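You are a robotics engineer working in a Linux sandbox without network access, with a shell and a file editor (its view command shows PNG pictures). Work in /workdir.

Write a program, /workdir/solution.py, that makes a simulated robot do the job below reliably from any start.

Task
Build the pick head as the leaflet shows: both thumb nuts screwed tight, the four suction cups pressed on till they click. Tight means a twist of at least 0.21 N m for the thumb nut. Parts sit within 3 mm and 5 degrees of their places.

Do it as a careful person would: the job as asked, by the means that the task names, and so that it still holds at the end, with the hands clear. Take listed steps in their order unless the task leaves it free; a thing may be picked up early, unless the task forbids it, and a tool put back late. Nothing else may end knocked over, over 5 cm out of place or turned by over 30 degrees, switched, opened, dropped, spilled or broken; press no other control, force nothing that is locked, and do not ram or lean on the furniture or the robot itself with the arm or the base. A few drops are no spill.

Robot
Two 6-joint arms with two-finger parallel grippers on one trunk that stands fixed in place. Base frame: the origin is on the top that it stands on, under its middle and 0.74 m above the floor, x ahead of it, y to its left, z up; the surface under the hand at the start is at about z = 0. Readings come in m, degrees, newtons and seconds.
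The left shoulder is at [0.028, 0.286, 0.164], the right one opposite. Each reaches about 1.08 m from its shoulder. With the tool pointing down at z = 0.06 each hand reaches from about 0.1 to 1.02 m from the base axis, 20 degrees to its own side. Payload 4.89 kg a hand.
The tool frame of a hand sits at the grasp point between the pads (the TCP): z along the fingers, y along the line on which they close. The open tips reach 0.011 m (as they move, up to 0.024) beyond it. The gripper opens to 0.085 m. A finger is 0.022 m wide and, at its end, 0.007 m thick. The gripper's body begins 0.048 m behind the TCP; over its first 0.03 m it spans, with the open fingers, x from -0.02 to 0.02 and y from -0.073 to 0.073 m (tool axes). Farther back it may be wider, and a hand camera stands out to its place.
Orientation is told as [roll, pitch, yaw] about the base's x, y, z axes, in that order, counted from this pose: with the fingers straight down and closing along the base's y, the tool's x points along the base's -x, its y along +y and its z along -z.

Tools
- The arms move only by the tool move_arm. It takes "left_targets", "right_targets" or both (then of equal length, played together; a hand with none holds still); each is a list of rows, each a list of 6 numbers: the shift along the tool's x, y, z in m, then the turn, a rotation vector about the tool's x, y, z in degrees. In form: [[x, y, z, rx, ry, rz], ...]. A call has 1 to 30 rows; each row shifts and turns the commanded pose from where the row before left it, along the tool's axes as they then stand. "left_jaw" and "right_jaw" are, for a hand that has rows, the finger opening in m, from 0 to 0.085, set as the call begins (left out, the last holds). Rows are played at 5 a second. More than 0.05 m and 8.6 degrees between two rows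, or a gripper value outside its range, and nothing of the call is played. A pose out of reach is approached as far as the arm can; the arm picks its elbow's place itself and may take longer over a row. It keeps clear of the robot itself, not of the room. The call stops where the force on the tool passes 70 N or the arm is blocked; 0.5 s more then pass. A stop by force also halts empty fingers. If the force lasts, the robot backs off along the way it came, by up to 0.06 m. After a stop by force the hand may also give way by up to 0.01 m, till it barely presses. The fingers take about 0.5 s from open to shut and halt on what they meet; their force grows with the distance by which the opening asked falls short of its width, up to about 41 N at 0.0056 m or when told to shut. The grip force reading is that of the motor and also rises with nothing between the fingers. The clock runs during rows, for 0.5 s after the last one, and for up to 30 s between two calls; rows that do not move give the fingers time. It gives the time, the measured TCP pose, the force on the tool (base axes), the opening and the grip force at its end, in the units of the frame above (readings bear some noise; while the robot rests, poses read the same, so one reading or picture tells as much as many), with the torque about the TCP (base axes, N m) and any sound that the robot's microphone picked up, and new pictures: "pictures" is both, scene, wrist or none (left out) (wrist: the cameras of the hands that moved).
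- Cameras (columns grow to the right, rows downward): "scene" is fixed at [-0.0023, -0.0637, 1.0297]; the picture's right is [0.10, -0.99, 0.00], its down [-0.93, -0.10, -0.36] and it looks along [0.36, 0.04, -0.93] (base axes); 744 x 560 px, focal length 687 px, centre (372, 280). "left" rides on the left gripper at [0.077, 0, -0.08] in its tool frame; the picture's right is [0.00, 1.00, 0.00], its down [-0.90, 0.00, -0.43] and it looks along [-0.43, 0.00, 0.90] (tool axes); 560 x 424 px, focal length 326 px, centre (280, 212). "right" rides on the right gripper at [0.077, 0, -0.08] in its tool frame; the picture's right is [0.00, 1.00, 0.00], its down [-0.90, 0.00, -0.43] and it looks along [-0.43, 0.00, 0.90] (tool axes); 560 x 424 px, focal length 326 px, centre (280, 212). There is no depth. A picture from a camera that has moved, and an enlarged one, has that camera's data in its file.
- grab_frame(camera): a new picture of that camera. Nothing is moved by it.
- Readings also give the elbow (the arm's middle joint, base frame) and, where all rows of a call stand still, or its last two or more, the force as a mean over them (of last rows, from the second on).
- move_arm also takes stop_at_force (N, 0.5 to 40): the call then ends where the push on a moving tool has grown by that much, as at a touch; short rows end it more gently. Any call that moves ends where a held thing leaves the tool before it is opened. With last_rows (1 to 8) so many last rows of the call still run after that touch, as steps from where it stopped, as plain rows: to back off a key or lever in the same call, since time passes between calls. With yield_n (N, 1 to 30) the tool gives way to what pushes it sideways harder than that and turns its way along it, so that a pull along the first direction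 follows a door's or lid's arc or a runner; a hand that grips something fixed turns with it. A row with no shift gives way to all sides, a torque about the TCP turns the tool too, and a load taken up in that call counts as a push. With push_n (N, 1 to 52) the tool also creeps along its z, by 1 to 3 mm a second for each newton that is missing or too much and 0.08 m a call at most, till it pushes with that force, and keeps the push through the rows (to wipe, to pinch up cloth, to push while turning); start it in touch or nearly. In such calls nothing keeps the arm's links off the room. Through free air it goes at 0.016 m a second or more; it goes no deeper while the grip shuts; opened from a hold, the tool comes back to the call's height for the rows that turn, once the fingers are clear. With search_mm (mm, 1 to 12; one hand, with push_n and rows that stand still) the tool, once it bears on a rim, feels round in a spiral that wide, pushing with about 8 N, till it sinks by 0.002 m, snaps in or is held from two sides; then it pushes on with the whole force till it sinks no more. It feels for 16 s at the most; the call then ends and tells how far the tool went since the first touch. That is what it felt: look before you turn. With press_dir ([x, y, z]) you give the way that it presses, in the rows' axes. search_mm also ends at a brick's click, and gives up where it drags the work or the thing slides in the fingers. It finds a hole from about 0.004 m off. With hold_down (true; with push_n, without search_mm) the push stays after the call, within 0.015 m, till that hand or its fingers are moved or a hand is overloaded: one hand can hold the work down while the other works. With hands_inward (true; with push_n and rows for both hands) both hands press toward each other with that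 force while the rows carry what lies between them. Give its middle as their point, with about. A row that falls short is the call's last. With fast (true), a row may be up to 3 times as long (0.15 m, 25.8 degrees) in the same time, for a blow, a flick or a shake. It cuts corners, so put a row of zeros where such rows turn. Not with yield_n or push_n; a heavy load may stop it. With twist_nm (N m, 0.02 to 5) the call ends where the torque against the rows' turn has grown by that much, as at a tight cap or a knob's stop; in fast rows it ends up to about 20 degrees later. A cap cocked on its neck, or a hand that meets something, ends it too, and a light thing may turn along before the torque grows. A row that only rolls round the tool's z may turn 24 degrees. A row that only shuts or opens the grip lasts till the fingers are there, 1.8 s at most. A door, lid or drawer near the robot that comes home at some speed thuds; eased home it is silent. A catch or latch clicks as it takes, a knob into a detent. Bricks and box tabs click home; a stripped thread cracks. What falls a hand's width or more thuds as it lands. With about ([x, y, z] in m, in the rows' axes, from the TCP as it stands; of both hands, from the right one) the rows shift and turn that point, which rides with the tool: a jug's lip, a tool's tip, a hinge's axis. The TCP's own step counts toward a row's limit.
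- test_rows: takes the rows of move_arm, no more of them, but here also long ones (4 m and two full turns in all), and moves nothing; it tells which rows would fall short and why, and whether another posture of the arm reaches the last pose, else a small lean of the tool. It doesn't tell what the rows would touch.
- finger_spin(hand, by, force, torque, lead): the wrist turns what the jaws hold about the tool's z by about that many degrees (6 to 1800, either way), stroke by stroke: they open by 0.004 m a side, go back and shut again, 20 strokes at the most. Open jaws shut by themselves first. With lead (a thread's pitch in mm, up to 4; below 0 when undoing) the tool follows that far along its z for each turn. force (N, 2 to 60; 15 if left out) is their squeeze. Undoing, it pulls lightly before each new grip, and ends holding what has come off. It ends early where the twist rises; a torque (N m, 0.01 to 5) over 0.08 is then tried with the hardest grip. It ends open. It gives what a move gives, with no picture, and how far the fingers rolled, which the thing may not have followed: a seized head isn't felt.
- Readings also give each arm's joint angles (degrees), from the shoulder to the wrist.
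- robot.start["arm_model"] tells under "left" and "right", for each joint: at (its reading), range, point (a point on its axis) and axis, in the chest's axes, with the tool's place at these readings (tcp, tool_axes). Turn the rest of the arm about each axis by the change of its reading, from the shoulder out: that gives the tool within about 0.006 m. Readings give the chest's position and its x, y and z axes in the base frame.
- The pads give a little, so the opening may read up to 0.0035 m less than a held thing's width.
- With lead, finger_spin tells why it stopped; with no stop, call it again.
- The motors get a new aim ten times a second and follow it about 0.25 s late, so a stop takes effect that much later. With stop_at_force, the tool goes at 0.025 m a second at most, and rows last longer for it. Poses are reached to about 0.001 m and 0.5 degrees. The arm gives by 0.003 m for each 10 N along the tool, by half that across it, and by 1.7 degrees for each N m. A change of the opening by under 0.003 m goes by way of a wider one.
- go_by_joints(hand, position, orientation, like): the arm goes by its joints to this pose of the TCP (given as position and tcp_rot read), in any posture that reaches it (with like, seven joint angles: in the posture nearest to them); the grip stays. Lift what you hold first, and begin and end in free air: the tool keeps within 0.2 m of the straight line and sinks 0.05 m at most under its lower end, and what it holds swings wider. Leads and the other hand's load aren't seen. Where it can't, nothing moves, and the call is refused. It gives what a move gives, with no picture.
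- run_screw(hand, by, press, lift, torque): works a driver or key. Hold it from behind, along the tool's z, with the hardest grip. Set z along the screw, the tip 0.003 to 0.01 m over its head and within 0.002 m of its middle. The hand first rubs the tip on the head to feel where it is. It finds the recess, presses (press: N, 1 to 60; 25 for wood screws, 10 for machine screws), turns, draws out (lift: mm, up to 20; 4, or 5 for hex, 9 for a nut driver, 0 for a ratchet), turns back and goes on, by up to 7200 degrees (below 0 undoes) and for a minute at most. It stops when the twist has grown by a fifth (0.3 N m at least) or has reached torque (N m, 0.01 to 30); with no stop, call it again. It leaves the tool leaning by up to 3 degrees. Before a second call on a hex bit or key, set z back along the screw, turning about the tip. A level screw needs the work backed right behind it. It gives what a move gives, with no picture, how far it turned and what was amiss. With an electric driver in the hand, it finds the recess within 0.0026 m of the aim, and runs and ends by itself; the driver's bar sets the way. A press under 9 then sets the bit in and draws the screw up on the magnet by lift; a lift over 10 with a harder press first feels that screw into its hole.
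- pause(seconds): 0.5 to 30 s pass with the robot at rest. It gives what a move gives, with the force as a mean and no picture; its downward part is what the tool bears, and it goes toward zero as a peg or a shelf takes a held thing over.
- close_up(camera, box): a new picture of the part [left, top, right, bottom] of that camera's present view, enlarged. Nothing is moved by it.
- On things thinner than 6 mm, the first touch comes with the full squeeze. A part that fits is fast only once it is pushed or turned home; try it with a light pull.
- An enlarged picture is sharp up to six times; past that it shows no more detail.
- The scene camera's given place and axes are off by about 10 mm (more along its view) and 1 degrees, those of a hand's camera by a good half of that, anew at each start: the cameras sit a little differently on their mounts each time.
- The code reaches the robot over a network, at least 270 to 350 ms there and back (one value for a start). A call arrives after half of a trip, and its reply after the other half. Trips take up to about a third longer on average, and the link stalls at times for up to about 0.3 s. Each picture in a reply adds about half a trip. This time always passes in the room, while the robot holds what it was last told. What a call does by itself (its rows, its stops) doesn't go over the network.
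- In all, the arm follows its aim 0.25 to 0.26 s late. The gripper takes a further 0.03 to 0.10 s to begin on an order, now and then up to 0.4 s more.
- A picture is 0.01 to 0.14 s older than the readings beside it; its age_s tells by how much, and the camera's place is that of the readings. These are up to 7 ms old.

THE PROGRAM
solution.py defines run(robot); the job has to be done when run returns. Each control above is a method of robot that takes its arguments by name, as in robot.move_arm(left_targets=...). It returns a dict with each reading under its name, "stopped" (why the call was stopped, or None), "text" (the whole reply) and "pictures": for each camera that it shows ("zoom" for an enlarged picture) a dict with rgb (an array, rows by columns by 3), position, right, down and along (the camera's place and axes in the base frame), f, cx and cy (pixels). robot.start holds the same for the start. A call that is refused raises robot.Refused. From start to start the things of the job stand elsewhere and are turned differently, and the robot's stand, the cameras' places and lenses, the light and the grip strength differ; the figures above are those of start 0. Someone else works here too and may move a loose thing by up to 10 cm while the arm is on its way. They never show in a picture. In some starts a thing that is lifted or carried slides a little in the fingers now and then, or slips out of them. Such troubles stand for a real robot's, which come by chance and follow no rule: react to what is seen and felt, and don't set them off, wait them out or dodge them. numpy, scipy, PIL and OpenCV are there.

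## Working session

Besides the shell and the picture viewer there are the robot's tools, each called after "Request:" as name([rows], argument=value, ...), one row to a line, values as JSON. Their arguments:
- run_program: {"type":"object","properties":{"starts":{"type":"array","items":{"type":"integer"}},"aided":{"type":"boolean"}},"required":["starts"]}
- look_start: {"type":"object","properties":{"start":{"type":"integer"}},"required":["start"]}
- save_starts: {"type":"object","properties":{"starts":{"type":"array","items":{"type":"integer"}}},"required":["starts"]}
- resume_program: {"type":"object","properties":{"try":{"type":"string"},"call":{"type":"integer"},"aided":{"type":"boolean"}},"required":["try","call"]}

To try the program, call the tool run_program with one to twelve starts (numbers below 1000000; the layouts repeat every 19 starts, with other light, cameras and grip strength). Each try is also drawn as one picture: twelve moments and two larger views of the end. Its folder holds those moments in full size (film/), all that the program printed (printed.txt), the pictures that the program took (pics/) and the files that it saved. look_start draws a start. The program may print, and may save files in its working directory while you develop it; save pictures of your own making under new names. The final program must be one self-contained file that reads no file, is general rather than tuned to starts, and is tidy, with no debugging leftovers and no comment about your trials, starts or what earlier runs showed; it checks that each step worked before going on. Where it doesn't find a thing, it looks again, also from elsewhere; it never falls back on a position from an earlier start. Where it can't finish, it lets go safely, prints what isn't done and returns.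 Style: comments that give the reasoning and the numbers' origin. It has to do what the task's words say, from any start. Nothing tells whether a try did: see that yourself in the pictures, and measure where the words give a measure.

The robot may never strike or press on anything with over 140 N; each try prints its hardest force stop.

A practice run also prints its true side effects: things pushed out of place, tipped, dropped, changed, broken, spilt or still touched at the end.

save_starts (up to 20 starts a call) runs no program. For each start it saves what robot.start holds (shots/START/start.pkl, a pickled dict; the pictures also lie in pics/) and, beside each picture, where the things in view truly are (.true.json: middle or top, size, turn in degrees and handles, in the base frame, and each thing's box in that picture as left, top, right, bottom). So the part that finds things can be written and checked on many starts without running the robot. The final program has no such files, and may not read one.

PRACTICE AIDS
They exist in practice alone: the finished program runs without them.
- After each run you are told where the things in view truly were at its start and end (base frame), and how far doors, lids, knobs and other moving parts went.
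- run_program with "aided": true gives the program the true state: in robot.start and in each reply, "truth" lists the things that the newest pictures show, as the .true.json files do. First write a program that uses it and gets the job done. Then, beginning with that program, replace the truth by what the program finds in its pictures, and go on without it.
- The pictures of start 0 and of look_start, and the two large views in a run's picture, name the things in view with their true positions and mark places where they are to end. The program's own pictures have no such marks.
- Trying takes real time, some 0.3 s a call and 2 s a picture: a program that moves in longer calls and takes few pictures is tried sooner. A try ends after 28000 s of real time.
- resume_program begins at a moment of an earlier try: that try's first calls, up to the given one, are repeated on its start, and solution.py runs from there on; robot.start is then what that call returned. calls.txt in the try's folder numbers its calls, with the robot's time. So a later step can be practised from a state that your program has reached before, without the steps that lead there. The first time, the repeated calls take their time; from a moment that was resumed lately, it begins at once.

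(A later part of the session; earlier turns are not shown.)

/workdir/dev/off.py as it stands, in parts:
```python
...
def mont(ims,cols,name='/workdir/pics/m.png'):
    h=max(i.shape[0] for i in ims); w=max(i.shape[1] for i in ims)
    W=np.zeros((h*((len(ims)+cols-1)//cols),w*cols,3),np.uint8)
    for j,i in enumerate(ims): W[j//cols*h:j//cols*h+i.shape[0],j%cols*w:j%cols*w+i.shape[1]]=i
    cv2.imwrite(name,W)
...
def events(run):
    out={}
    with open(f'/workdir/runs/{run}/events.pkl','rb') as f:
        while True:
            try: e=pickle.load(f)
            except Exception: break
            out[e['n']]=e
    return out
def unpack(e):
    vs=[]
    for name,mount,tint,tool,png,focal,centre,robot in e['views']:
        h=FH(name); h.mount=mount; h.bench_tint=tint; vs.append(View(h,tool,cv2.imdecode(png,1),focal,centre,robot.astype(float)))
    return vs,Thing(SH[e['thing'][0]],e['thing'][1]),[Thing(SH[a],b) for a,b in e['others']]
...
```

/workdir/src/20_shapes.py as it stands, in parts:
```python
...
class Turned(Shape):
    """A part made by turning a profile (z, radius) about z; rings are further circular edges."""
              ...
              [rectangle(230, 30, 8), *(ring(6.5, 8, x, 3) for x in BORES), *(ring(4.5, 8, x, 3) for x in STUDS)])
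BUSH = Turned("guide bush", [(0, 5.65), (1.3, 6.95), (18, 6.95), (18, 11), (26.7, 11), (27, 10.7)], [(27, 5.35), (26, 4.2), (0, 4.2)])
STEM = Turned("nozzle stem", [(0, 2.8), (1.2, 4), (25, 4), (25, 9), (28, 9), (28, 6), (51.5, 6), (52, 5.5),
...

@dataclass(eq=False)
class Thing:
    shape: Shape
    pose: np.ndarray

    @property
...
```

```bash
cd /workdir; ls runs; cat runs/011_start1/log.txt | head -220
```

```text
002_start0
003_start0
004_start0
005_start0
006_start0
007_start0
007_start4
007_start5
008_start0
008_start4
008_start5
009_start18
010_start0
010_start1
010_start10
010_start11
010_start16
010_start17
010_start2
010_start3
010_start4
010_start5
010_start7
010_start9
011_start1
011_start10
[  10.9 c4] survey
[ 123.6 c48]   #1 spot_flat/confirm rack [294.8 250.   16. ] t0.0 d[-0.2 -0.1  0. ] [ 0.  -0.   0.1] L0.99
[ 123.6 c48]   #2 spot_flat/confirm board [ 191.7 -265.1    5. ] t0.0 d[-0.8 -0.2 -0. ] [ 0.  -0.  -1.2] L0.80
[ 123.6 c48]   #3 spot_flat/confirm plate [425.9 -22.8  18. ] t0.0 d[ 0.9 -0.4 -0. ] [-0.   0.   1.1] L0.95
[ 123.6 c48] spot_parts
[ 123.6 c48]   spot nut [ 523.7 -221.8    7. ] t0.0 L0.92
[ 123.6 c48]   spot bush [ 191.2 -297.3   13.5] t0.0 L0.50
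[ 123.6 c48]   spot nut [ 192.2 -299.7    7. ] t0.0 L0.56
[ 123.6 c48]   spot nut [ 191.5 -297.8   13. ] t0.0 L0.72
[ 123.6 c48]   spot nut [ 191.6 -296.3   17. ] t0.0 L0.88
[ 123.6 c48]   spot bush [431.9 247.   13.5] t0.0 L0.87
[ 123.6 c48]   spot bush [444.  158.2  13.5] t0.0 L0.86
[ 123.6 c48]   spot bush [194.1  41.1  13.5] t0.0 L0.89
[ 123.6 c48]   spot bush [414.6 344.   13.5] t0.0 L0.84
[ 123.6 c48]   spot cup [ 482.8 -230.9    9. ] t0.0 L0.65
[ 123.6 c48]   spot cup [357.7  31.2   9. ] t0.0 L0.69
[ 123.6 c48]   spot cup [ 343.4 -148.4    9. ] t0.0 L0.71
[ 123.6 c48]   spot cup [ 125.7 -205.4    9. ] t0.0 L0.49
[ 123.6 c48]   spot cup [ 125.9 -205.5   19. ] t0.0 L0.59
[ 123.6 c48]   spot stem [152.8  97.4  29.3] t0.0 L0.71
[ 123.6 c48]   spot stem [373.8 112.7  29.2] t0.0 L0.62
[ 123.6 c48]   spot stem [206.3 166.9  29.2] t0.0 L0.61
[ 123.6 c48]   spot stem [194.9 376.   29.3] t0.0 L0.67
[ 123.6 c48] pick bush [194.1  41.1  13.5] t0.0 left [194.  41.  37.] lean0 jaw34 f0
[ 141.5 c51]   #4 pick/confirm bush [194.4  41.   13.5] t0.0 d[ 0.3 -0.1 -0. ] [  0.   0. -25.] L0.89
[ 144.0 c53]     move_arm l {'stop_at_force': 6} at [193.8  41.6  37.5] op34.5 F[0.7, 0.6, 0.4] T0.0
[ 148.3 c54]     move_arm l {'left_jaw': 0.0} at [193.8  41.6  37.5] op20.6 F[0.0, 0.2, 0.3] T-0.01
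[ 150.8 c55] insert left [279.  23.  63.] lean0 jaw34 f0
[ 152.8 c58]   #5 search bush [281.8  22.4 103.8] t0.5 dtool[-1.  -0.1  1.4] L0.83
[ 152.8 c58]   #6 track_body/confirm body [280.3   5.   35.5] t0.0 d[ 0.3 -0.1  0. ] [0. 0. 0.] L0.95
[ 155.6 c60]     move_arm l {'stop_at_force': 6} at [279.3  23.6  64.9] op20.6 F[3.0, -0.2, -0.9] T0.0
[ 161.4 c64]   #7 track_body/confirm body [280.3   5.1  35.5] t0.0 d[ 0.   0.1 -0. ] [ 0.  0. -0.] L0.94
[ 161.4 c65]   #8 insert/check_seat bush [280.8  23.2  29.8] t0.8 d[ 0.3  0.2 -1.7] [-0.1  0.8 -0. ] L0.90
[ 161.4 c65] pick bush [444.  158.2  13.5] t0.0 left [440. 159.  39.] lean15 jaw34 f6
[ 165.5 c68]   #9 pick/confirm bush [444.1 158.   13.5] t0.0 d[ 0.  -0.2 -0. ] [ -0.   -0.  -28.2] L0.91
[ 168.3 c70]     move_arm l {'stop_at_force': 6} at [439.4 158.5  38.1] op34.0 F[-1.2, 0.6, -0.1] T0.0
[ 172.6 c71]     move_arm l {'left_jaw': 0.0} at [439.4 158.5  38.3] op21.8 F[0.8, -0.8, 0.1] T0.01
[ 175.1 c72] insert left [278.  63.  64.] lean15 jaw29 f6
[ 178.2 c75]   #10 search bush [279.8  58.2 102.7] t1.3 dtool[-1.4 -0.1  1.4] L0.85
[ 178.2 c75]   #11 track_body/confirm body [280.4   4.7  35.5] t0.0 d[ 0.1 -0.4  0. ] [ 0.  -0.  -0.1] L0.89
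[ 181.0 c77]     move_arm l {'stop_at_force': 6} at [277.9  64.1  66. ] op21.8 F[-2.7, -3.9, 0.3] T-0.04
[ 187.3 c81]   #12 track_body/confirm body [280.3   4.9  35.5] t0.0 d[-0.1  0.2  0. ] [ 0. -0.  0.] L0.90
[ 187.3 c82]   #13 insert/check_seat bush [280.5  58.4  30.4] t0.6 d[ 0.1 -0.2 -1.1] [ 0.5  0.3 -0. ] L0.94
[ 187.3 c82] pick bush [431.9 247.   13.5] t0.0 left [432. 247.  37.] lean0 jaw34 f0
[ 187.3 c82] setback: there is no clear way for the left arm
[ 187.3 c82] recover
[ 187.3 c82] review [432. 247.  13.]
[ 201.0 c88]   #14 track_body/confirm body [280.3   5.2  35.5] t0.0 d[0.  0.3 0. ] [ 0.   0.  -0.2] L0.86
[ 201.0 c88]   #15 review/confirm bush [432.  247.2  13.5] t0.0 d[0.1 0.2 0. ] [  0.  -0. -10.] L0.89
[ 201.0 c88] spot_parts
[ 201.0 c88] pick bush [432.  247.2  13.5] t0.0 left [432. 247.  37.] lean0 jaw34 f0
[ 205.5 c91]   #16 pick/confirm bush [431.8 247.2  13.5] t0.0 d[-0.2 -0.1 -0. ] [  0.   -0.  -32.4] L0.92
[ 208.3 c93]     move_arm l {'stop_at_force': 6} at [431.8 247.4  37.6] op33.9 F[-0.4, 0.0, -0.5] T0.01
[ 212.6 c94]     move_arm l {'left_jaw': 0.0} at [431.7 247.4  37.6] op21.9 F[1.0, -0.2, 0.7] T0.05
[ 215.2 c95] insert left [280. -13.  64.] lean0 jaw34 f0
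[ 215.2 c95] setback: there is no clear way for the left arm
[ 215.2 c95] recover
[ 216.8 c96] insert left [280. -13.  64.] lean0 jaw34 f0
[ 221.2 c99]   #17 search bush [278.1 -13.  101.5] t1.5 dtool[-1.8 -0.1  2.3] L0.83
[ 221.2 c99]   #18 track_body/confirm body [279.8   5.2  35.5] t0.0 d[-0.6 -0.   0. ] [0.  0.  0.2] L0.92
[ 224.0 c101]     move_arm l {'stop_at_force': 6} at [281.8 -11.6  73.5] op21.9 F[-0.8, 0.9, 0.3] T0.02 stopped in row 4 (left hand): the force on the tool changed by as much as was asked; the commanded pose now lies on the row's line, as far along as the tool got
[ 225.6 c102]     move_arm l {'push_n': 12, 'search_mm': 3} at [280.6 -12.2  60.2] op21.9 F[-0.2, -0.2, 0.4] T0.0 the left tool went since the first touch: [-0.0008, -0.0007, -0.0128] stopped in row 3 (left hand): it sank and bears again, or is held from two sides; the commanded pose is now the measured one
[ 233.4 c106]   #19 track_body/confirm body [279.6   5.3  35.5] t0.0 d[-0.2  0.2  0. ] [ 0.  0. -0.] L0.89
[ 233.4 c107]   #20 insert/check_seat bush [279.6 -13.1  30. ] t0.7 d[-0.1 -0.1 -1.5] [ 0.6 -0.2 -0. ] L0.91
[ 233.4 c107] pick bush [414.6 344.   13.5] t0.0 left [415. 344.  37.] lean0 jaw34 f0
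[ 240.3 c110]   #21 pick/confirm bush [414.9 343.8  13.5] t0.0 d[ 0.4 -0.2 -0. ] [  0.   -0.  -27.5] L0.93
[ 243.0 c112]     move_arm l {'stop_at_force': 6} at [415.2 343.3  35.6] op33.7 F[-0.2, -0.1, -0.4] T-0.03
[ 247.3 c113]     move_arm l {'left_jaw': 0.0} at [415.3 343.3  35.8] op21.7 F[-0.5, -0.2, 0.6] T-0.01
[ 250.0 c114] insert left [279. -49.  62.] lean0 jaw34 f0
[ 255.6 c117]   #22 search bush [279.1 -50.  101.8] t1.7 dtool[-1.7 -0.1  2. ] L0.77
[ 255.6 c117]   #23 track_body/confirm body [279.8   4.8  35.5] t0.0 d[ 0.3 -0.5  0. ] [ 0.  0. -0.] L0.94
[ 258.3 c119]     move_arm l {'stop_at_force': 6} at [281.4 -48.7  71.6] op21.7 F[-0.1, 0.3, -0.7] T0.0 stopped in row 3 (left hand): the force on the tool changed by as much as was asked; the commanded pose now lies on the row's line, as far along as the tool got
[ 259.9 c120]     move_arm l {'push_n': 12, 'search_mm': 3} at [279.9 -48.7  60.4] op21.7 F[-1.2, -0.2, 0.8] T-0.02 the left tool went since the first touch: [-0.0005, 0.0, -0.0103] stopped in row 3 (left hand): it sank and bears again, or is held from two sides; the commanded pose is now the measured one
[ 266.9 c124]   #24 track_body/confirm body [279.9   5.2  35.5] t0.0 d[0.  0.4 0. ] [-0.  0.  0.] L0.87
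[ 266.9 c125]   #25 insert/check_seat bush [279.7 -49.4  30. ] t0.6 d[-0.2 -0.1 -1.5] [ 0.6 -0.2 -0. ] L0.90
[ 266.9 c125] pick stem [373.8 112.7  29.2] t0.0 left [374. 113.  55.] lean0 jaw24 f2
[ 271.0 c128]   #26 pick/confirm stem [373.6 112.3  29.2] t0.0 d[-0.2 -0.4 -0. ] [ -0.  -0. -10.] L0.57
[ 271.0 c128]   #27 pick/confirm plate [426.  -23.3  18. ] t0.0 d[ 0.1 -0.4  0. ] [ 0.  -0.   0.1] L0.93
[ 273.6 c130]     move_arm l {'stop_at_force': 6} at [374.3 111.7  57.3] op24.2 F[0.9, 0.9, -0.6] T0.04
[ 277.8 c131]     move_arm l {'left_jaw': 0.0} at [374.5 110.8  57.5] op11.6 F[0.3, 0.4, 0.2] T-0.02
[ 280.4 c132] insert left [281.  58.  81.] lean0 jaw24 f0
[ 282.4 c135]   #28 search stem [283.7  52.1 105.6] t18.3 dtool[-9.7  0.1 13.4] L0.41
[ 282.4 c135]   #29 track_body/confirm body [280.3   4.9  35.5] t0.0 d[ 0.5 -0.3  0. ] [ 0.  -0.  -0.1] L0.91
[ 285.1 c137]     move_arm l {'stop_at_force': 6} at [281.9  56.6  80.4] op11.6 F[-0.1, 0.1, 0.0] T0.0
[ 291.8 c141]   #30 track_body/confirm body [280.3   4.9  35.5] t0.0 d[-0. -0.  0.] [ 0.  -0.   0.1] L0.92
[ 291.8 c142]   #31 insert/check_seat stem [280.5  58.7  48.2] t0.3 d[ 0.1 -0.  -1.1] [0.2 0.2 0. ] L0.59
[ 291.8 c142] pick stem [206.3 166.9  29.2] t0.0 right [206. 167.  55.] lean0 jaw24 f2
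[ 303.8 c146]   #32 pick/confirm stem [206.6 166.8  29.2] t0.0 d[ 0.2 -0.1 -0. ] [-0.  -0.  -0.9] L0.61
[ 306.9 c148]     move_arm r {'stop_at_force': 6} at [208.1 166.1  53.7] op24.2 F[0.4, -0.7, 0.3] T0.02
[ 311.1 c149]     move_arm r {'right_jaw': 0.0} at [208.1 166.2  53.9] op12.2 F[0.7, -1.8, 0.2] T0.0
[ 313.6 c150] insert right [281.  21.  78.] lean0 jaw24 f0
[ 316.9 c153]   #33 search stem [282.9  19.9 112.5] t22.4 dtool[-5.   0.4  7.1] L0.42
[ 316.9 c153]   #34 track_body/confirm body [280.2   5.1  35.5] t0.0 d[-0.1  0.3  0. ] [ 0. -0. -0.] L0.96
[ 319.6 c155]     move_arm r {'stop_at_force': 6} at [281.8  20.3  77.9] op11.4 F[-1.2, 0.1, -0.1] T-0.02
[ 326.2 c159]   #35 track_body/confirm body [280.    4.9  35.5] t0.0 d[-0.2 -0.2  0. ] [ 0. -0.  0.] L0.92
[ 326.2 c160]   #36 insert/check_seat stem [280.3  22.5  49.7] t0.1 d[ 0.1 -0.5  0.4] [ 0.1  0.1 -0. ] L0.60
[ 326.2 c160] pick stem [152.8  97.4  29.3] t0.0 right [153.  97.  55.] lean0 jaw24 f2
[ 330.7 c163]   #37 pick/confirm stem [152.7  97.   29.3] t0.0 d[-0.1 -0.4 -0. ] [-0.  -0.  -5.9] L0.53
[ 333.6 c165]     move_arm r {'stop_at_force': 6} at [152.7  96.2  54.5] op24.1 F[0.2, -0.2, -0.6] T-0.01
[ 337.9 c166]     move_arm r {'right_jaw': 0.0} at [152.6  96.1  54.6] op11.6 F[-0.1, 0.3, -0.2] T-0.01
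[ 340.4 c167] insert right [280. -13.  79.] lean0 jaw24 f0
[ 343.4 c170]   #38 search stem [283.3 -20.3 106.6] t20.6 dtool[-8.   0.6 11.5] L0.40
[ 343.4 c170]   #39 track_body/confirm body [280.4   4.9  35.5] t0.0 d[0.4 0.  0. ] [ 0. -0. -0.] L0.95
[ 345.9 c172]     move_arm r {'stop_at_force': 6} at [281.1 -12.8  79.7] op11.6 F[-3.6, -1.0, 0.2] T-0.02
[ 352.2 c176]   #40 track_body/confirm body [280.3   5.5  35.5] t0.0 d[-0.1  0.6  0. ] [-0. -0. -0.] L0.88
[ 352.2 c177]   #41 insert/check_seat stem [280.5 -13.   48.4] t0.3 d[ 0.2 -0.1 -0.8] [-0.3 -0.1 -0. ] L0.65
[ 352.2 c177] pick stem [194.9 376.   29.3] t0.0 right [201. 367.  58.] lean30 jaw24 f22
[ 358.5 c180]   #42 pick/confirm stem [195.2 376.5  29.3] t0.0 d[ 0.3  0.5 -0. ] [-0.  -0.  -7.8] L0.91
[ 362.7 c182]     move_arm r {'stop_at_force': 6} at [201.6 368.9  59.2] op23.6 F[-0.3, -0.1, 0.2] T0.01
[ 367.0 c183]     move_arm r {'right_jaw': 0.0} at [201.6 368.8  59.2] op12.5 F[-0.7, 0.3, 0.4] T-0.05
[ 369.5 c184] insert right [289. -53.  83.] lean30 jaw24 f4
[ 374.1 c187]   #43 search stem [280.1 -49.3  98.3] t5.3 dtool[-10.2   0.4  15.3] L0.65
[ 374.1 c187]   #44 track_body/confirm body [280.4   4.8  35.5] t0.0 d[ 0.1 -0.7 -0. ] [-0. -0.  0.] L0.91
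[ 376.7 c189]     move_arm r {'stop_at_force': 6} at [283.9 -51.7 102. ] op12.5 F[-0.5, -0.3, 0.4] T0.02
[ 383.1 c193]   #45 track_body/confirm body [280.2   5.2  35.5] t0.0 d[-0.3  0.4  0. ] [-0. -0.  0.] L0.94
[ 383.1 c194]   #46 insert/check_seat stem [280.6 -48.9  47.9] t0.3 d[ 0.3  0.2 -1.4] [-0.2 -0.3 -0. ] L0.90
[ 383.1 c194] setback: there is no room to grip a keeper plate
[ 383.1 c194] recover
[ 383.1 c194] review [426. -23.  18.]
[ 399.2 c200]   #47 track_body/confirm body [280.5   5.   35.5] t0.0 d[ 0.3 -0.2  0. ] [-0.  -0.  -0.1] L0.89
[ 399.2 c200]   #48 review/confirm plate [425.9 -23.1  18. ] t0.0 d[-0.1  0.1 -0. ] [-0. -0. -0.] L0.95
[ 399.2 c200] spot_parts
[ 399.2 c200] setback: there is no room to grip a keeper plate
[ 399.2 c200] recover
[ 399.2 c200] review [426. -23.  18.]
[ 418.1 c206]   #49 track_body/confirm body [280.1   5.1  35.5] t0.0 d[-0.4  0.1  0. ] [-0. -0.  0.] L0.87
[ 418.1 c206]   #50 review/confirm plate [425.6 -23.   18. ] t0.0 d[-0.2  0.1  0. ] [-0. -0.  0.] L0.96
[ 418.1 c206] spot_parts
[ 418.1 c206] setback: there is no room to grip a keeper plate
[ 418.1 c206] recover
[ 418.1 c206] review [426. -23.  18.]
[ 435.8 c212]   #51 track_body/confirm body [280.1   5.1  35.5] t0.0 d[0. 0. 0.] [-0. -0.  0.] L0.90
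[ 435.8 c212]   #52 review/confirm plate [425.6 -23.   18. ] t0.0 d[-0.1  0.   0. ] [-0. -0. -0.] L0.95
[ 435.8 c212] spot_parts
[ 435.8 c212] setback: there is no room to grip a keeper plate
[ 435.8 c212] recover
[ 435.8 c212] review [426. -23.  18.]
[ 454.2 c218]   #53 track_body/confirm body [280.3   5.1  35.5] t0.0 d[ 0.2 -0.   0. ] [-0. -0. -0.] L0.87
[ 454.2 c218]   #54 review/confirm plate [425.7 -23.1  18. ] t0.0 d[ 0.1 -0.  -0. ] [-0. -0. -0.] L0.95
[ 454.2 c218] spot_parts
[ 454.2 c218] setback: there is no room to grip a keeper plate
[ 454.2 c218] recover
[ 454.2 c218] review [426. -23.  18.]
[ 473.5 c224]   #55 track_body/confirm body [280.4   5.   35.5] t0.0 d[ 0.1 -0.1 -0. ] [-0.   0.   0.1] L0.90
[ 473.5 c224]   #56 review/confirm plate [425.8 -23.1  18. ] t0.0 d[ 0.1 -0.1 -0. ] [ 0. -0.  0.] L0.95
[ 473.5 c224] spot_parts
[ 473.5 c224] setback: there is no room to grip a keeper plate
[ 473.5 c224] recover
[ 473.5 c224] review [426. -23.  18.]
[ 493.7 c230]   #57 track_body/confirm body [280.4   5.2  35.5] t0.0 d[0.1 0.3 0. ] [-0.  -0.  -0.1] L0.90
[ 493.7 c230]   #58 review/confirm plate [425.8 -23.   18. ] t0.0 d[0.  0.1 0. ] [-0. -0. -0.] L0.95
[ 493.7 c230] spot_parts
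[ 493.7 c230] setback: there is no room to grip a keeper plate
[ 493.7 c230] recover
[ 493.7 c230] review [426. -23.  18.]
[ 511.4 c236]   #59 track_body/confirm body [280.4   5.   35.5] t0.0 d[-0.1 -0.2 -0. ] [ 0.  -0.   0.1] L0.88
[ 511.4 c236]   #60 review/confirm plate [425.8 -23.1  18. ] t0.0 d[-0.  -0.1 -0. ] [0.  0.  0.1] L0.95
[ 511.4 c236] spot_parts
[ 511.4 c236] setback: there is no room to grip a keeper plate
[ 511.4 c236] recover
[ 511.4 c236] review [426. -23.  18.]
[ 528.8 c242]   #61 track_body/confirm body [280.4   5.1  35.5] t0.0 d[0.1 0.1 0. ] [-0.  -0.  -0.1] L0.88
[ 528.8 c242]   #62 review/confirm plate [425.8 -23.1  18. ] t0.0 d[ 0.  -0.1  0. ] [-0.  -0.  -0.1] L0.95
[ 528.8 c242] spot_parts
[ 528.8 c242] setback: there is no room to grip a keeper plate
[ 528.8 c242] recover
[ 528.8 c242] review [426. -23.  18.]
[ 546.1 c248]   #63 track_body/confirm body [280.2   5.1  35.5] t0.0 d[-0.2 -0.  -0. ] [ 0.  -0.   0.1] L0.86
[ 546.1 c248]   #64 review/confirm plate [425.6 -23.2  18. ] t0.0 d[-0.2 -0.1  0. ] [ 0.  0. -0.] L0.95
[ 546.1 c248] spot_parts
[ 546.1 c248] setback: there is no room to grip a keeper plate
[ 546.1 c248] recover
[ 546.1 c248] review [426. -23.  18.]
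[ 563.6 c254]   #65 track_body/confirm body [280.5   5.   35.5] t0.0 d[ 0.3 -0.1  0. ] [-0. -0. -0.] L0.89
[ 563.6 c254]   #66 review/confirm plate [425.8 -23.2  18. ] t0.0 d[ 0.2 -0.   0. ] [-0. -0.  0.] L0.96
[ 563.6 c254] spot_parts
[ 563.6 c254] setback: there is no room to grip a keeper plate
[ 563.6 c254] stopped: too many setbacks
[ 563.6 c254] finish
[ 575.8 c255] fitted 8 real 717 cpu 94 calls 255
```

View /workdir/start0/pics/000_scene.png

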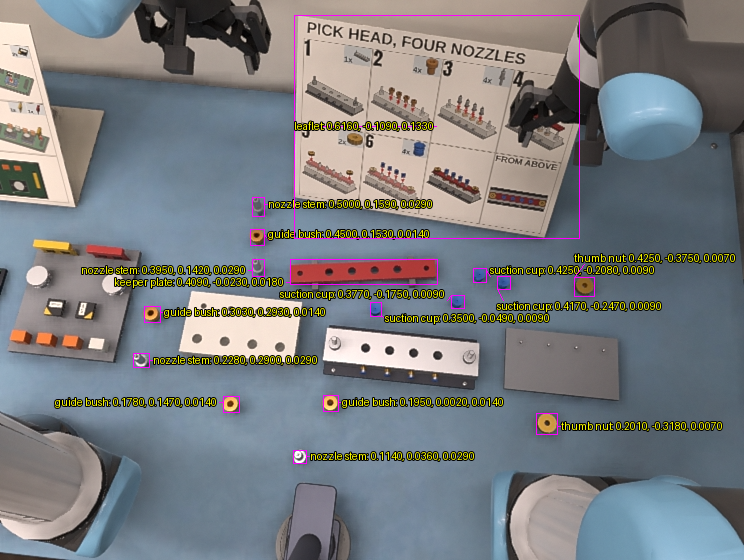

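```bash
cd /workdir; cat dev/rings.py; cat dev/t14.py; cat dev/t16.py; ls runs/011_start1 runs/011_start1/film | head -40; cat truth.py; python3 truth.py | head -40
```

```text
"""estimate per-ring corrections of a turned shape"""
from off import *
from collections import defaultdict
name=sys.argv[1]; shape={'bush':BUSH,'stem':STEM,'nut':NUT,'cup':CUP}[name]
data=[]
PAD=Shape('pad',[box(22,14,-50,0)])
def pads(tool,half,tip): return [Thing(PAD,tool@frame(place=(0,s*(half+.0063),tip))) for s in(-1,1)]
for run in sys.argv[2:]:
    for e in events(run).values():
        if e['thing'][0]!=shape.name: continue
        vs,t,o=unpack(e); tag=e['tag']
        if tag=='pick/confirm' and vs[0].focal>500 and angle(t.axis,UP)<.1: data.append(('stand',vs,t,o,spread((.002,.002,.00015),(.05,.05,1))))
        elif tag.endswith('check_seat'):
            t.pose=frame(np.eye(3),np.r_[t.pose[:2,3],STEP_OF[shape].home]); data.append(('seat',vs,t,o,spread((.002,.002,.00015),(.3,.3,1))))
        elif tag=='search' and len(vs)==1:
            T=vs[0].tool; w=STEP_OF[shape].width
            t=posed(shape,e['start'],np.eye(3)); data.append(('hand',vs,t,pads(T,w/2,tip_reach(w)),spread((.0006,.0003,.0006),(1,1,1),T[:3,:3])))
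M=pickle.load(open('mount0.pkl','rb')); H={h:FH(h) for h in M}
for h in H: H[h].mount=M[h]
if name!='nut':
  for tag in('side','low'):
    h='left' if name=='cup' else 'right'; D=f'/workdir/runs/004_start0/{name}_{tag}'
    v=oldview(D+'.pkl',H,(h,D+'_r.pkl'),False); O=np.array({'bush':[0.33,0.08,0.284],'cup':[0.33,-0.08,0.306],'stem':[0.33,0.08,0.275]}[name])
    _,t=search(shape,[v],box_of_places(O+UP*shape.height/2,(.004,0,.006)),[np.eye(3)],spread((.004,.0003,.004),1),[])
    for k in range(4): data.append((tag,[v],Thing(shape,t.pose),[],spread((.003,.0005,.003),1)))
keys={}; rows=[]
for i,(tag,vs,t,o,tie) in enumerate(data):
    t0=t.pose; f=fit(t,vs,tie*30,o,grains=(.5,.25,.25))
    if likeness(f,vs,o)<.4: continue
    v=vs[0].around(f.middle,1.3*shape.radius,.12*MM); mk=v.marks(f,o); m=Match(v,f,mk,3); miss,w,J,_=m.equations(f.pose)
    g=v.grain(f.middle)*1000; p=mk[:,0]*1000; r=np.hypot(p[:,0],p[:,1]); isring=abs(mk[:,1,2]-mk[:,0,2])<1e-7
    out=(np.c_[p[:,:2]/r[:,None],0*r])@f.pose[:3,:3].T; Jr=(J[:,:3]*out).sum(1)*MM*g; Jz=J[:,:3]@f.axis*MM*g
    ks=[(round(float(z),1),round(float(q),2)) if ir else ('side',float(shape.profile[np.searchsorted(shape.profile[:,0],z)-1,0])) for z,q,ir in zip(p[:,2],r,isring)]
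    rows.append((tag,miss*g,w,J*g,Jr,Jz,[keys.setdefault(k,len(keys)) for k in ks],tie,difference(t0,f.pose)))
K=len(keys); x=np.zeros(2*K); poses=[np.zeros(6) for _ in rows]; s=.12
for it in range(8):
    N=np.diag(np.r_[np.full(K,1/.5**2),[1/.02**2 if k[0] in(0.0,'side') else 1/.5**2 for k in keys]]); b=np.zeros(2*K); keep=[]
    for (tag,miss,w,J,Jr,Jz,k,tie,d),q in zip(rows,poses):
        A=np.zeros((len(k),2*K)); A[np.arange(len(k)),k]=Jr; A[np.arange(len(k)),np.array(k)+K]=Jz
        res=miss-A@x-J@q; W=w/(1+(res/s)**2)/s**2/8
        P=np.linalg.inv(J.T*W@J+tie); C=A.T*W@J; u=J.T@(W*miss)+tie@d
        N+=A.T*W@A-C@P@C.T; b+=A.T@(W*miss)-C@P@u; keep.append((P,C,u))
    x=np.linalg.solve(N,b); poses=[P@(u-C.T@x) for P,C,u in keep]
sd=np.sqrt(np.diag(np.linalg.inv(N)))
from collections import Counter; print(Counter(r[0] for r in rows))
for k,i in sorted(keys.items(),key=lambda a:str(a[0])):
    ww=np.concatenate([r[2][np.array(r[6])==i] for r in rows]); print(k,f'dr {x[i]:+.2f}({sd[i]:.2f}) dz {x[K+i]:+.2f}({sd[K+i]:.2f}) n {len(ww)} w {ww.mean():.2f}')
from off import *
import types
class Rb:
    Refused=Exception
def mkjob(n):
    d=load(n); r=Rb(); r.start=d['start']; J=Job(r); B=J.bench
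    for h in J.hands:
        h.mount=d['mount'][h.name]; h.bench_tint=d['tint'][h.name]
        q=np.degrees(PARKED); h.readings[h.name+'_joint angles']=np.insert(q,2,0)
    K=fixed(n); B.body=K[0]; B.fixtures=[K[1],K[2],K[4]]; B.loose=[K[3]]
    return J,d
if __name__=='__main__':
  for n in map(int,sys.argv[1:]):
    J,d=mkjob(n); B=J.bench; t0=time.time(); ex=[]
    J.lookout.examine=lambda p,s: ex.append(s[0].name[-4:]+str((p*1000).round().astype(int))+("*" if near_truth(d,p)[1]<.03 else ""))
    J.lookout.spot_parts(d['V'],J.lookout.area()); o=[]
    for p in B.loose[1:]:
        t,dist=near_truth(d,p.middle); e=(p.middle-t['centre'])*1000
        if t['name']!=p.shape.name or abs(e).max()>1.6 or t['tilt']: o.append(f"{p.shape.name}/{t['name']} {e.round(1)} t{t['tilt']}")
    print(n,len(B.loose)-1,f'{time.time()-t0:.1f}s',o,ex)
    pickle.dump([(k.shape.name,k.pose) for k in B.loose],open(f'/workdir/dev/loose{n}.pkl','wb'))
from t15 import *
ims=[]
for n in map(int,sys.argv[1:]):
    J,d=prepared(n); B=J.bench; g=B.ground; im=heightmap(g,4)
    def px(p): 
        c=(p[:2]-g.CORNER)/g.CELL; return int((g.SIZE[1]-c[1]-.5)*4),int((g.SIZE[0]-c[0]-.5)*4)
    for t in B.things():
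        for s in t.corners(): cv2.polylines(im,[cv2.convexHull(np.array([px(p) for p in s]))],True,(0,0,0))
    y=B.body.middle[1]; a=px(np.array([.62,y+.55])); b=px(np.array([-.02,y-.5])); ims.append(im[a[1]:b[1],a[0]:b[0]])
mont(ims,1)
runs/011_start1:
calls.txt
events.pkl
film
film.png
log.txt
pics
printed.txt
solution.py

runs/011_start1/film:
00_0s.png
01_32s.png
02_58s.png
03_90s.png
04_119s.png
05_168s.png
06_201s.png
07_256s.png
08_322s.png
09_399s.png
10_485s.png
11_576s.png
import json,glob,pickle
import numpy as np
def things(i):
    out=[]
    for c in ['scene','left','right']:
        for t in json.load(open(f'shots/{i}/pics/000_{c}.true.json'))['things']:
            if not any(o['name']==t['name'] and o['centre']==t['centre'] for o in out): out.append(t)
    return out
if __name__=='__main__':
  for i in range(19):
    d=pickle.load(open(f'shots/{i}/start.pkl','rb'))
    p=d['pictures']['scene']
    print('==',i,'cam',np.round(p['position'],2),np.round(p['along'],2),p['f'],p['rgb'].shape,'L',d['left_position'],d['left_tcp_rot'],'R',d['right_position'],d['right_tcp_rot'],'chest',d['chest position'], d['pictures']['left']['f'],d['pictures']['right']['f'])
    print('  base',d['arm_model']['left']['point'][0],d['arm_model']['right']['point'][0])
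    T=things(i)
    for n in sorted(set(t['name'] for t in T)):
        print('  ',n,[(*t['centre'],)+((t['yaw'],) if n in('keeper plate','leaflet') else ())+(('tilt',t['tilt'],) if t['tilt'] else ()) for t in T if t['name']==n])
== 0 cam [-0.   -0.06  1.03] [ 0.36  0.04 -0.93] 687.0 (560, 744, 3) L [0.5344, 0.171, 0.3476] [0.0, 0.0, 0.0] R [0.4954, -0.2634, 0.3045] [0.0, 0.0, 0.0] chest [0.0001, 0.0002, 0.1638] 326.5 326.5
  base [0.06, 0.42, 0.0] [0.06, -0.42, 0.0]
   guide bush [(0.195, 0.002, 0.014), (0.178, 0.147, 0.014), (0.303, 0.293, 0.014), (0.45, 0.153, 0.014)]
   keeper plate [(0.409, -0.023, 0.018, -81.0)]
   leaflet [(0.616, -0.109, 0.133, -94.0)]
   nozzle stem [(0.228, 0.29, 0.029), (0.5, 0.159, 0.029), (0.114, 0.036, 0.029), (0.395, 0.142, 0.029)]
   suction cup [(0.425, -0.208, 0.009), (0.417, -0.247, 0.009), (0.35, -0.049, 0.009), (0.377, -0.175, 0.009)]
   thumb nut [(0.201, -0.318, 0.007), (0.425, -0.375, 0.007)]
== 1 cam [0.02 0.01 1.1 ] [ 0.31  0.09 -0.95] 636.7 (560, 744, 3) L [0.5421, 0.5195, 0.2739] [0.0, 0.0, 0.0] R [0.5567, -0.0676, 0.3087] [0.1, 0.0, 0.0] chest [0.0003, -0.0001, 0.164] 326.5 326.5
  base [0.06, 0.42, 0.0] [0.06, -0.42, 0.0]
   guide bush [(0.444, 0.158, 0.014), (0.194, 0.041, 0.014), (0.432, 0.247, 0.014), (0.415, 0.344, 0.014)]
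   keeper plate [(0.426, -0.023, 0.018, -86.0)]
   leaflet [(0.583, 0.045, 0.133, -92.0)]
   nozzle stem [(0.153, 0.097, 0.029), (0.206, 0.167, 0.029), (0.373, 0.113, 0.029)]
   red plug-in card [(0.39, 0.478, 0.028, 'tilt', 2)]
   suction cup [(0.357, 0.031, 0.009), (0.483, -0.231, 0.009), (0.343, -0.149, 0.009), (0.126, -0.205, 0.019)]
   thumb nut [(0.191, -0.296, 0.017), (0.524, -0.222, 0.007)]
== 2 cam [-0.12  0.11  1.4 ] [ 0.27 -0.05 -0.96] 766.5 (560, 744, 3) L [0.6058, 0.257, 0.3364] [0.0, 0.0, 0.0] R [0.5254, -0.1968, 0.2929] [0.1, 0.0, 0.0] chest [-0.0, -0.0, 0.164] 326.5 326.5
  base [0.06, 0.42, 0.0] [0.06, -0.42, 0.0]
   guide bush [(0.379, 0.241, 0.014), (0.206, 0.204, 0.014), (0.216, 0.156, 0.014), (0.388, 0.068, 0.014)]
   keeper plate [(0.378, -0.082, 0.018, -100.0)]
   leaflet [(0.611, -0.025, 0.133, -92.0)]
   nozzle stem [(0.086, 0.051, 0.029), (0.141, 0.143, 0.029), (0.193, 0.043, 0.029), (0.452, 0.101, 0.029)]
   suction cup [(0.464, 0.031, 0.009), (0.158, -0.172, 0.009), (0.171, -0.26, 0.009), (0.446, -0.237, 0.009)]
   thumb nut [(0.512, -0.346, 0.007), (0.137, -0.303, 0.007)]
== 3 cam [0.04 0.03 1.08] [ 0.32  0.07 -0.94] 629.5 (560, 744, 3) L [0.5855, 0.3936, 0.3307] [0.0, 0.0, 0.0] R [0.551, -0.1062, 0.2591] [0.0, 0.0, 0.0] chest [-0.0001, -0.0, 0.1641] 326.5 326.5
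  base [0.06, 0.42, 0.0] [0.06, -0.42, 0.0]
   guide bush [(0.277, 0.359, 0.014), (0.213, 0.374, 0.014), (0.189, 0.061, 0.014), (0.443, -0.044, 0.014)]
   keeper plate [(0.389, 0.085, 0.018, -87.0)]
   leaflet [(0.59, 0.076, 0.133, -96.0)]
   nozzle stem [(0.407, 0.264, 0.029), (0.284, 0.155, 0.036, 'tilt', 4), (0.177, 0.109, 0.029), (0.347, -0.122, 0.029)]
   suction cup [(0.196, -0.031, 0.009), (0.124, 0.009, 0.009), (0.384, -0.061, 0.009), (0.171, -0.131, 0.009)]
   thumb nut [(0.391, -0.111, 0.007), (0.156, -0.27, 0.007)]
== 4 cam [0.   0.1  1.14] [ 0.2   0.04 -0.98] 518.8 (560, 744, 3) L [0.5009, 0.4955, 0.3491] [0.0, 0.0, 0.0] R [0.4736, 0.031, 0.2693] [0.0, 0.0, 0.1] chest [-0.0, -0.0003, 0.164] 326.5 326.5
  base [0.06, 0.42, 0.0] [0.06, -0.42, 0.0]
   guide bush [(0.148, 0.012, 0.014), (0.351, 0.247, 0.014)]
   keeper plate [(0.369, 0.042, 0.018, -79.0)]
   leaflet [(0.554, 0.027, 0.133, -89.0)]
   nozzle stem [(0.321, 0.206, 0.029), (0.364, 0.297, 0.008, 'tilt', 98), (0.343, 0.402, 0.029), (0.139, 0.101, 0.029)]
   pick head body [(0.23, 0.005, 0.035)]
```

```bash
cd /workdir/dev; export OMP_NUM_THREADS=1; for s in bush stem; do timeout 250 python3 rings.py $s 011_start1 011_start10; done
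```

```text
Counter({'hand': 15, 'stand': 8, 'seat': 8, 'side': 4, 'low': 4})
('side', 0.0) dr -0.04(0.12) dz +0.00(0.02) n 18 w 0.93
('side', 1.3) dr +0.02(0.02) dz +0.00(0.02) n 318 w 0.88
('side', 18.0) dr -0.06(0.03) dz +0.00(0.02) n 288 w 0.78
('side', 26.7) dr -0.04(0.09) dz -0.00(0.02) n 42 w 0.79
(0.0, 4.2) dr -0.02(0.07) dz -0.00(0.02) n 72 w 0.96
(0.0, 5.65) dr +0.12(0.06) dz +0.00(0.02) n 153 w 0.87
(1.3, 6.95) dr -0.01(0.03) dz +0.20(0.06) n 473 w 0.79
(18.0, 11.0) dr -0.05(0.02) dz -0.01(0.05) n 941 w 0.83
(18.0, 6.95) dr -0.10(0.15) dz +0.06(0.06) n 120 w 0.61
(26.7, 11.0) dr -0.17(0.02) dz +0.13(0.05) n 1506 w 0.83
(27.0, 10.7) dr +0.02(0.01) dz -0.03(0.05) n 1522 w 0.89
(27.0, 5.35) dr -0.10(0.02) dz +0.04(0.06) n 682 w 0.85
Counter({'stand': 4, 'hand': 4, 'seat': 4, 'side': 4, 'low': 4})
('side', 0.0) dr +0.00(0.14) dz -0.00(0.02) n 16 w 0.86
('side', 1.2) dr -0.03(0.02) dz -0.00(0.02) n 328 w 0.79
('side', 25.0) dr -0.03(0.05) dz +0.00(0.02) n 66 w 0.87
('side', 28.0) dr -0.04(0.02) dz -0.00(0.02) n 512 w 0.59
('side', 51.5) dr -0.01(0.28) dz -0.00(0.02) n 16 w 0.19
('side', 52.0) dr +0.05(0.03) dz +0.00(0.02) n 144 w 0.86
('side', 57.3) dr -0.07(0.10) dz -0.00(0.02) n 22 w 0.97
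(0.0, 2.8) dr +0.12(0.08) dz +0.00(0.02) n 76 w 0.84
(1.2, 4.0) dr -0.11(0.07) dz +0.13(0.12) n 134 w 0.59
(25.0, 4.0) dr -0.02(0.19) dz -0.02(0.23) n 36 w 0.41
(25.0, 9.0) dr -0.08(0.03) dz -0.08(0.06) n 408 w 0.81
(28.0, 6.0) dr -0.06(0.04) dz -0.08(0.08) n 191 w 0.86
(28.0, 9.0) dr -0.03(0.02) dz -0.04(0.06) n 478 w 0.93
(51.5, 6.0) dr -0.16(0.05) dz +0.01(0.10) n 369 w 0.55
(52.0, 2.3) dr +0.06(0.05) dz -0.00(0.19) n 84 w 0.74
(52.0, 5.5) dr +0.04(0.05) dz -0.37(0.09) n 335 w 0.58
(57.3, 2.3) dr +0.03(0.04) dz -0.13(0.12) n 191 w 0.75
(58.5, 0.9) dr -0.09(0.03) dz -0.01(0.11) n 144 w 0.99
(58.5, 1.6) dr -0.00(0.03) dz -0.08(0.10) n 192 w 0.90
```

```bash
cd /workdir; python3 - <<'E'
import re
s=open('src/20_shapes.py').read()
a=s.index('BUSH = Turned'); b=s.index('\n\n\n@dataclass(eq=False)\nclass Thing')
s=s[:a]+'''BUSH = Turned("guide bush", [(0, 5.75), (1.5, 6.95), (18, 6.95), (18, 10.95), (26.8, 10.95), (27, 10.72)],
              [(27, 5.25), (26, 4.2), (0, 4.2)])
STEM = Turned("nozzle stem", [(0, 2.9), (1.3, 3.95), (25, 3.95), (25, 8.95), (28, 8.95), (28, 5.95), (51.5, 5.9),
                              (51.7, 5.55), (51.7, 2.35), (57.2, 2.35), (58.5, 1.6)], [(58.5, 0.8)])
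NUT = Turned("thumb nut", [(0, 8.5), (4, 8.5), (4, 13.8), (14, 13.8)], [(14, 4.4), (0, 4.4)])
CUP = Turned("suction cup", [(0, 7.7), (8.6, 7.9), (10.3, 6.5), (12, 8.4), (14, 6.5), (17.8, 9.1)],
             [(14.6, 1), (0, 2.7)])'''+s[b:]
open('src/20_shapes.py','w').write(s)
E
cd dev; export OMP_NUM_THREADS=1; python3 - <<'E'
from off import *
ims=[]
for run,ns in (('011_start1',(5,10,28,33,38,43)),):
    E=events(run)
    for n in ns:
        vs,t,o=unpack(E[n]); ims.append(cv2.resize(vs[0].rgb[...,::-1],None,fx=.8,fy=.8,interpolation=cv2.INTER_AREA))
mont(ims,3)
E
```

```text
(no output)
```

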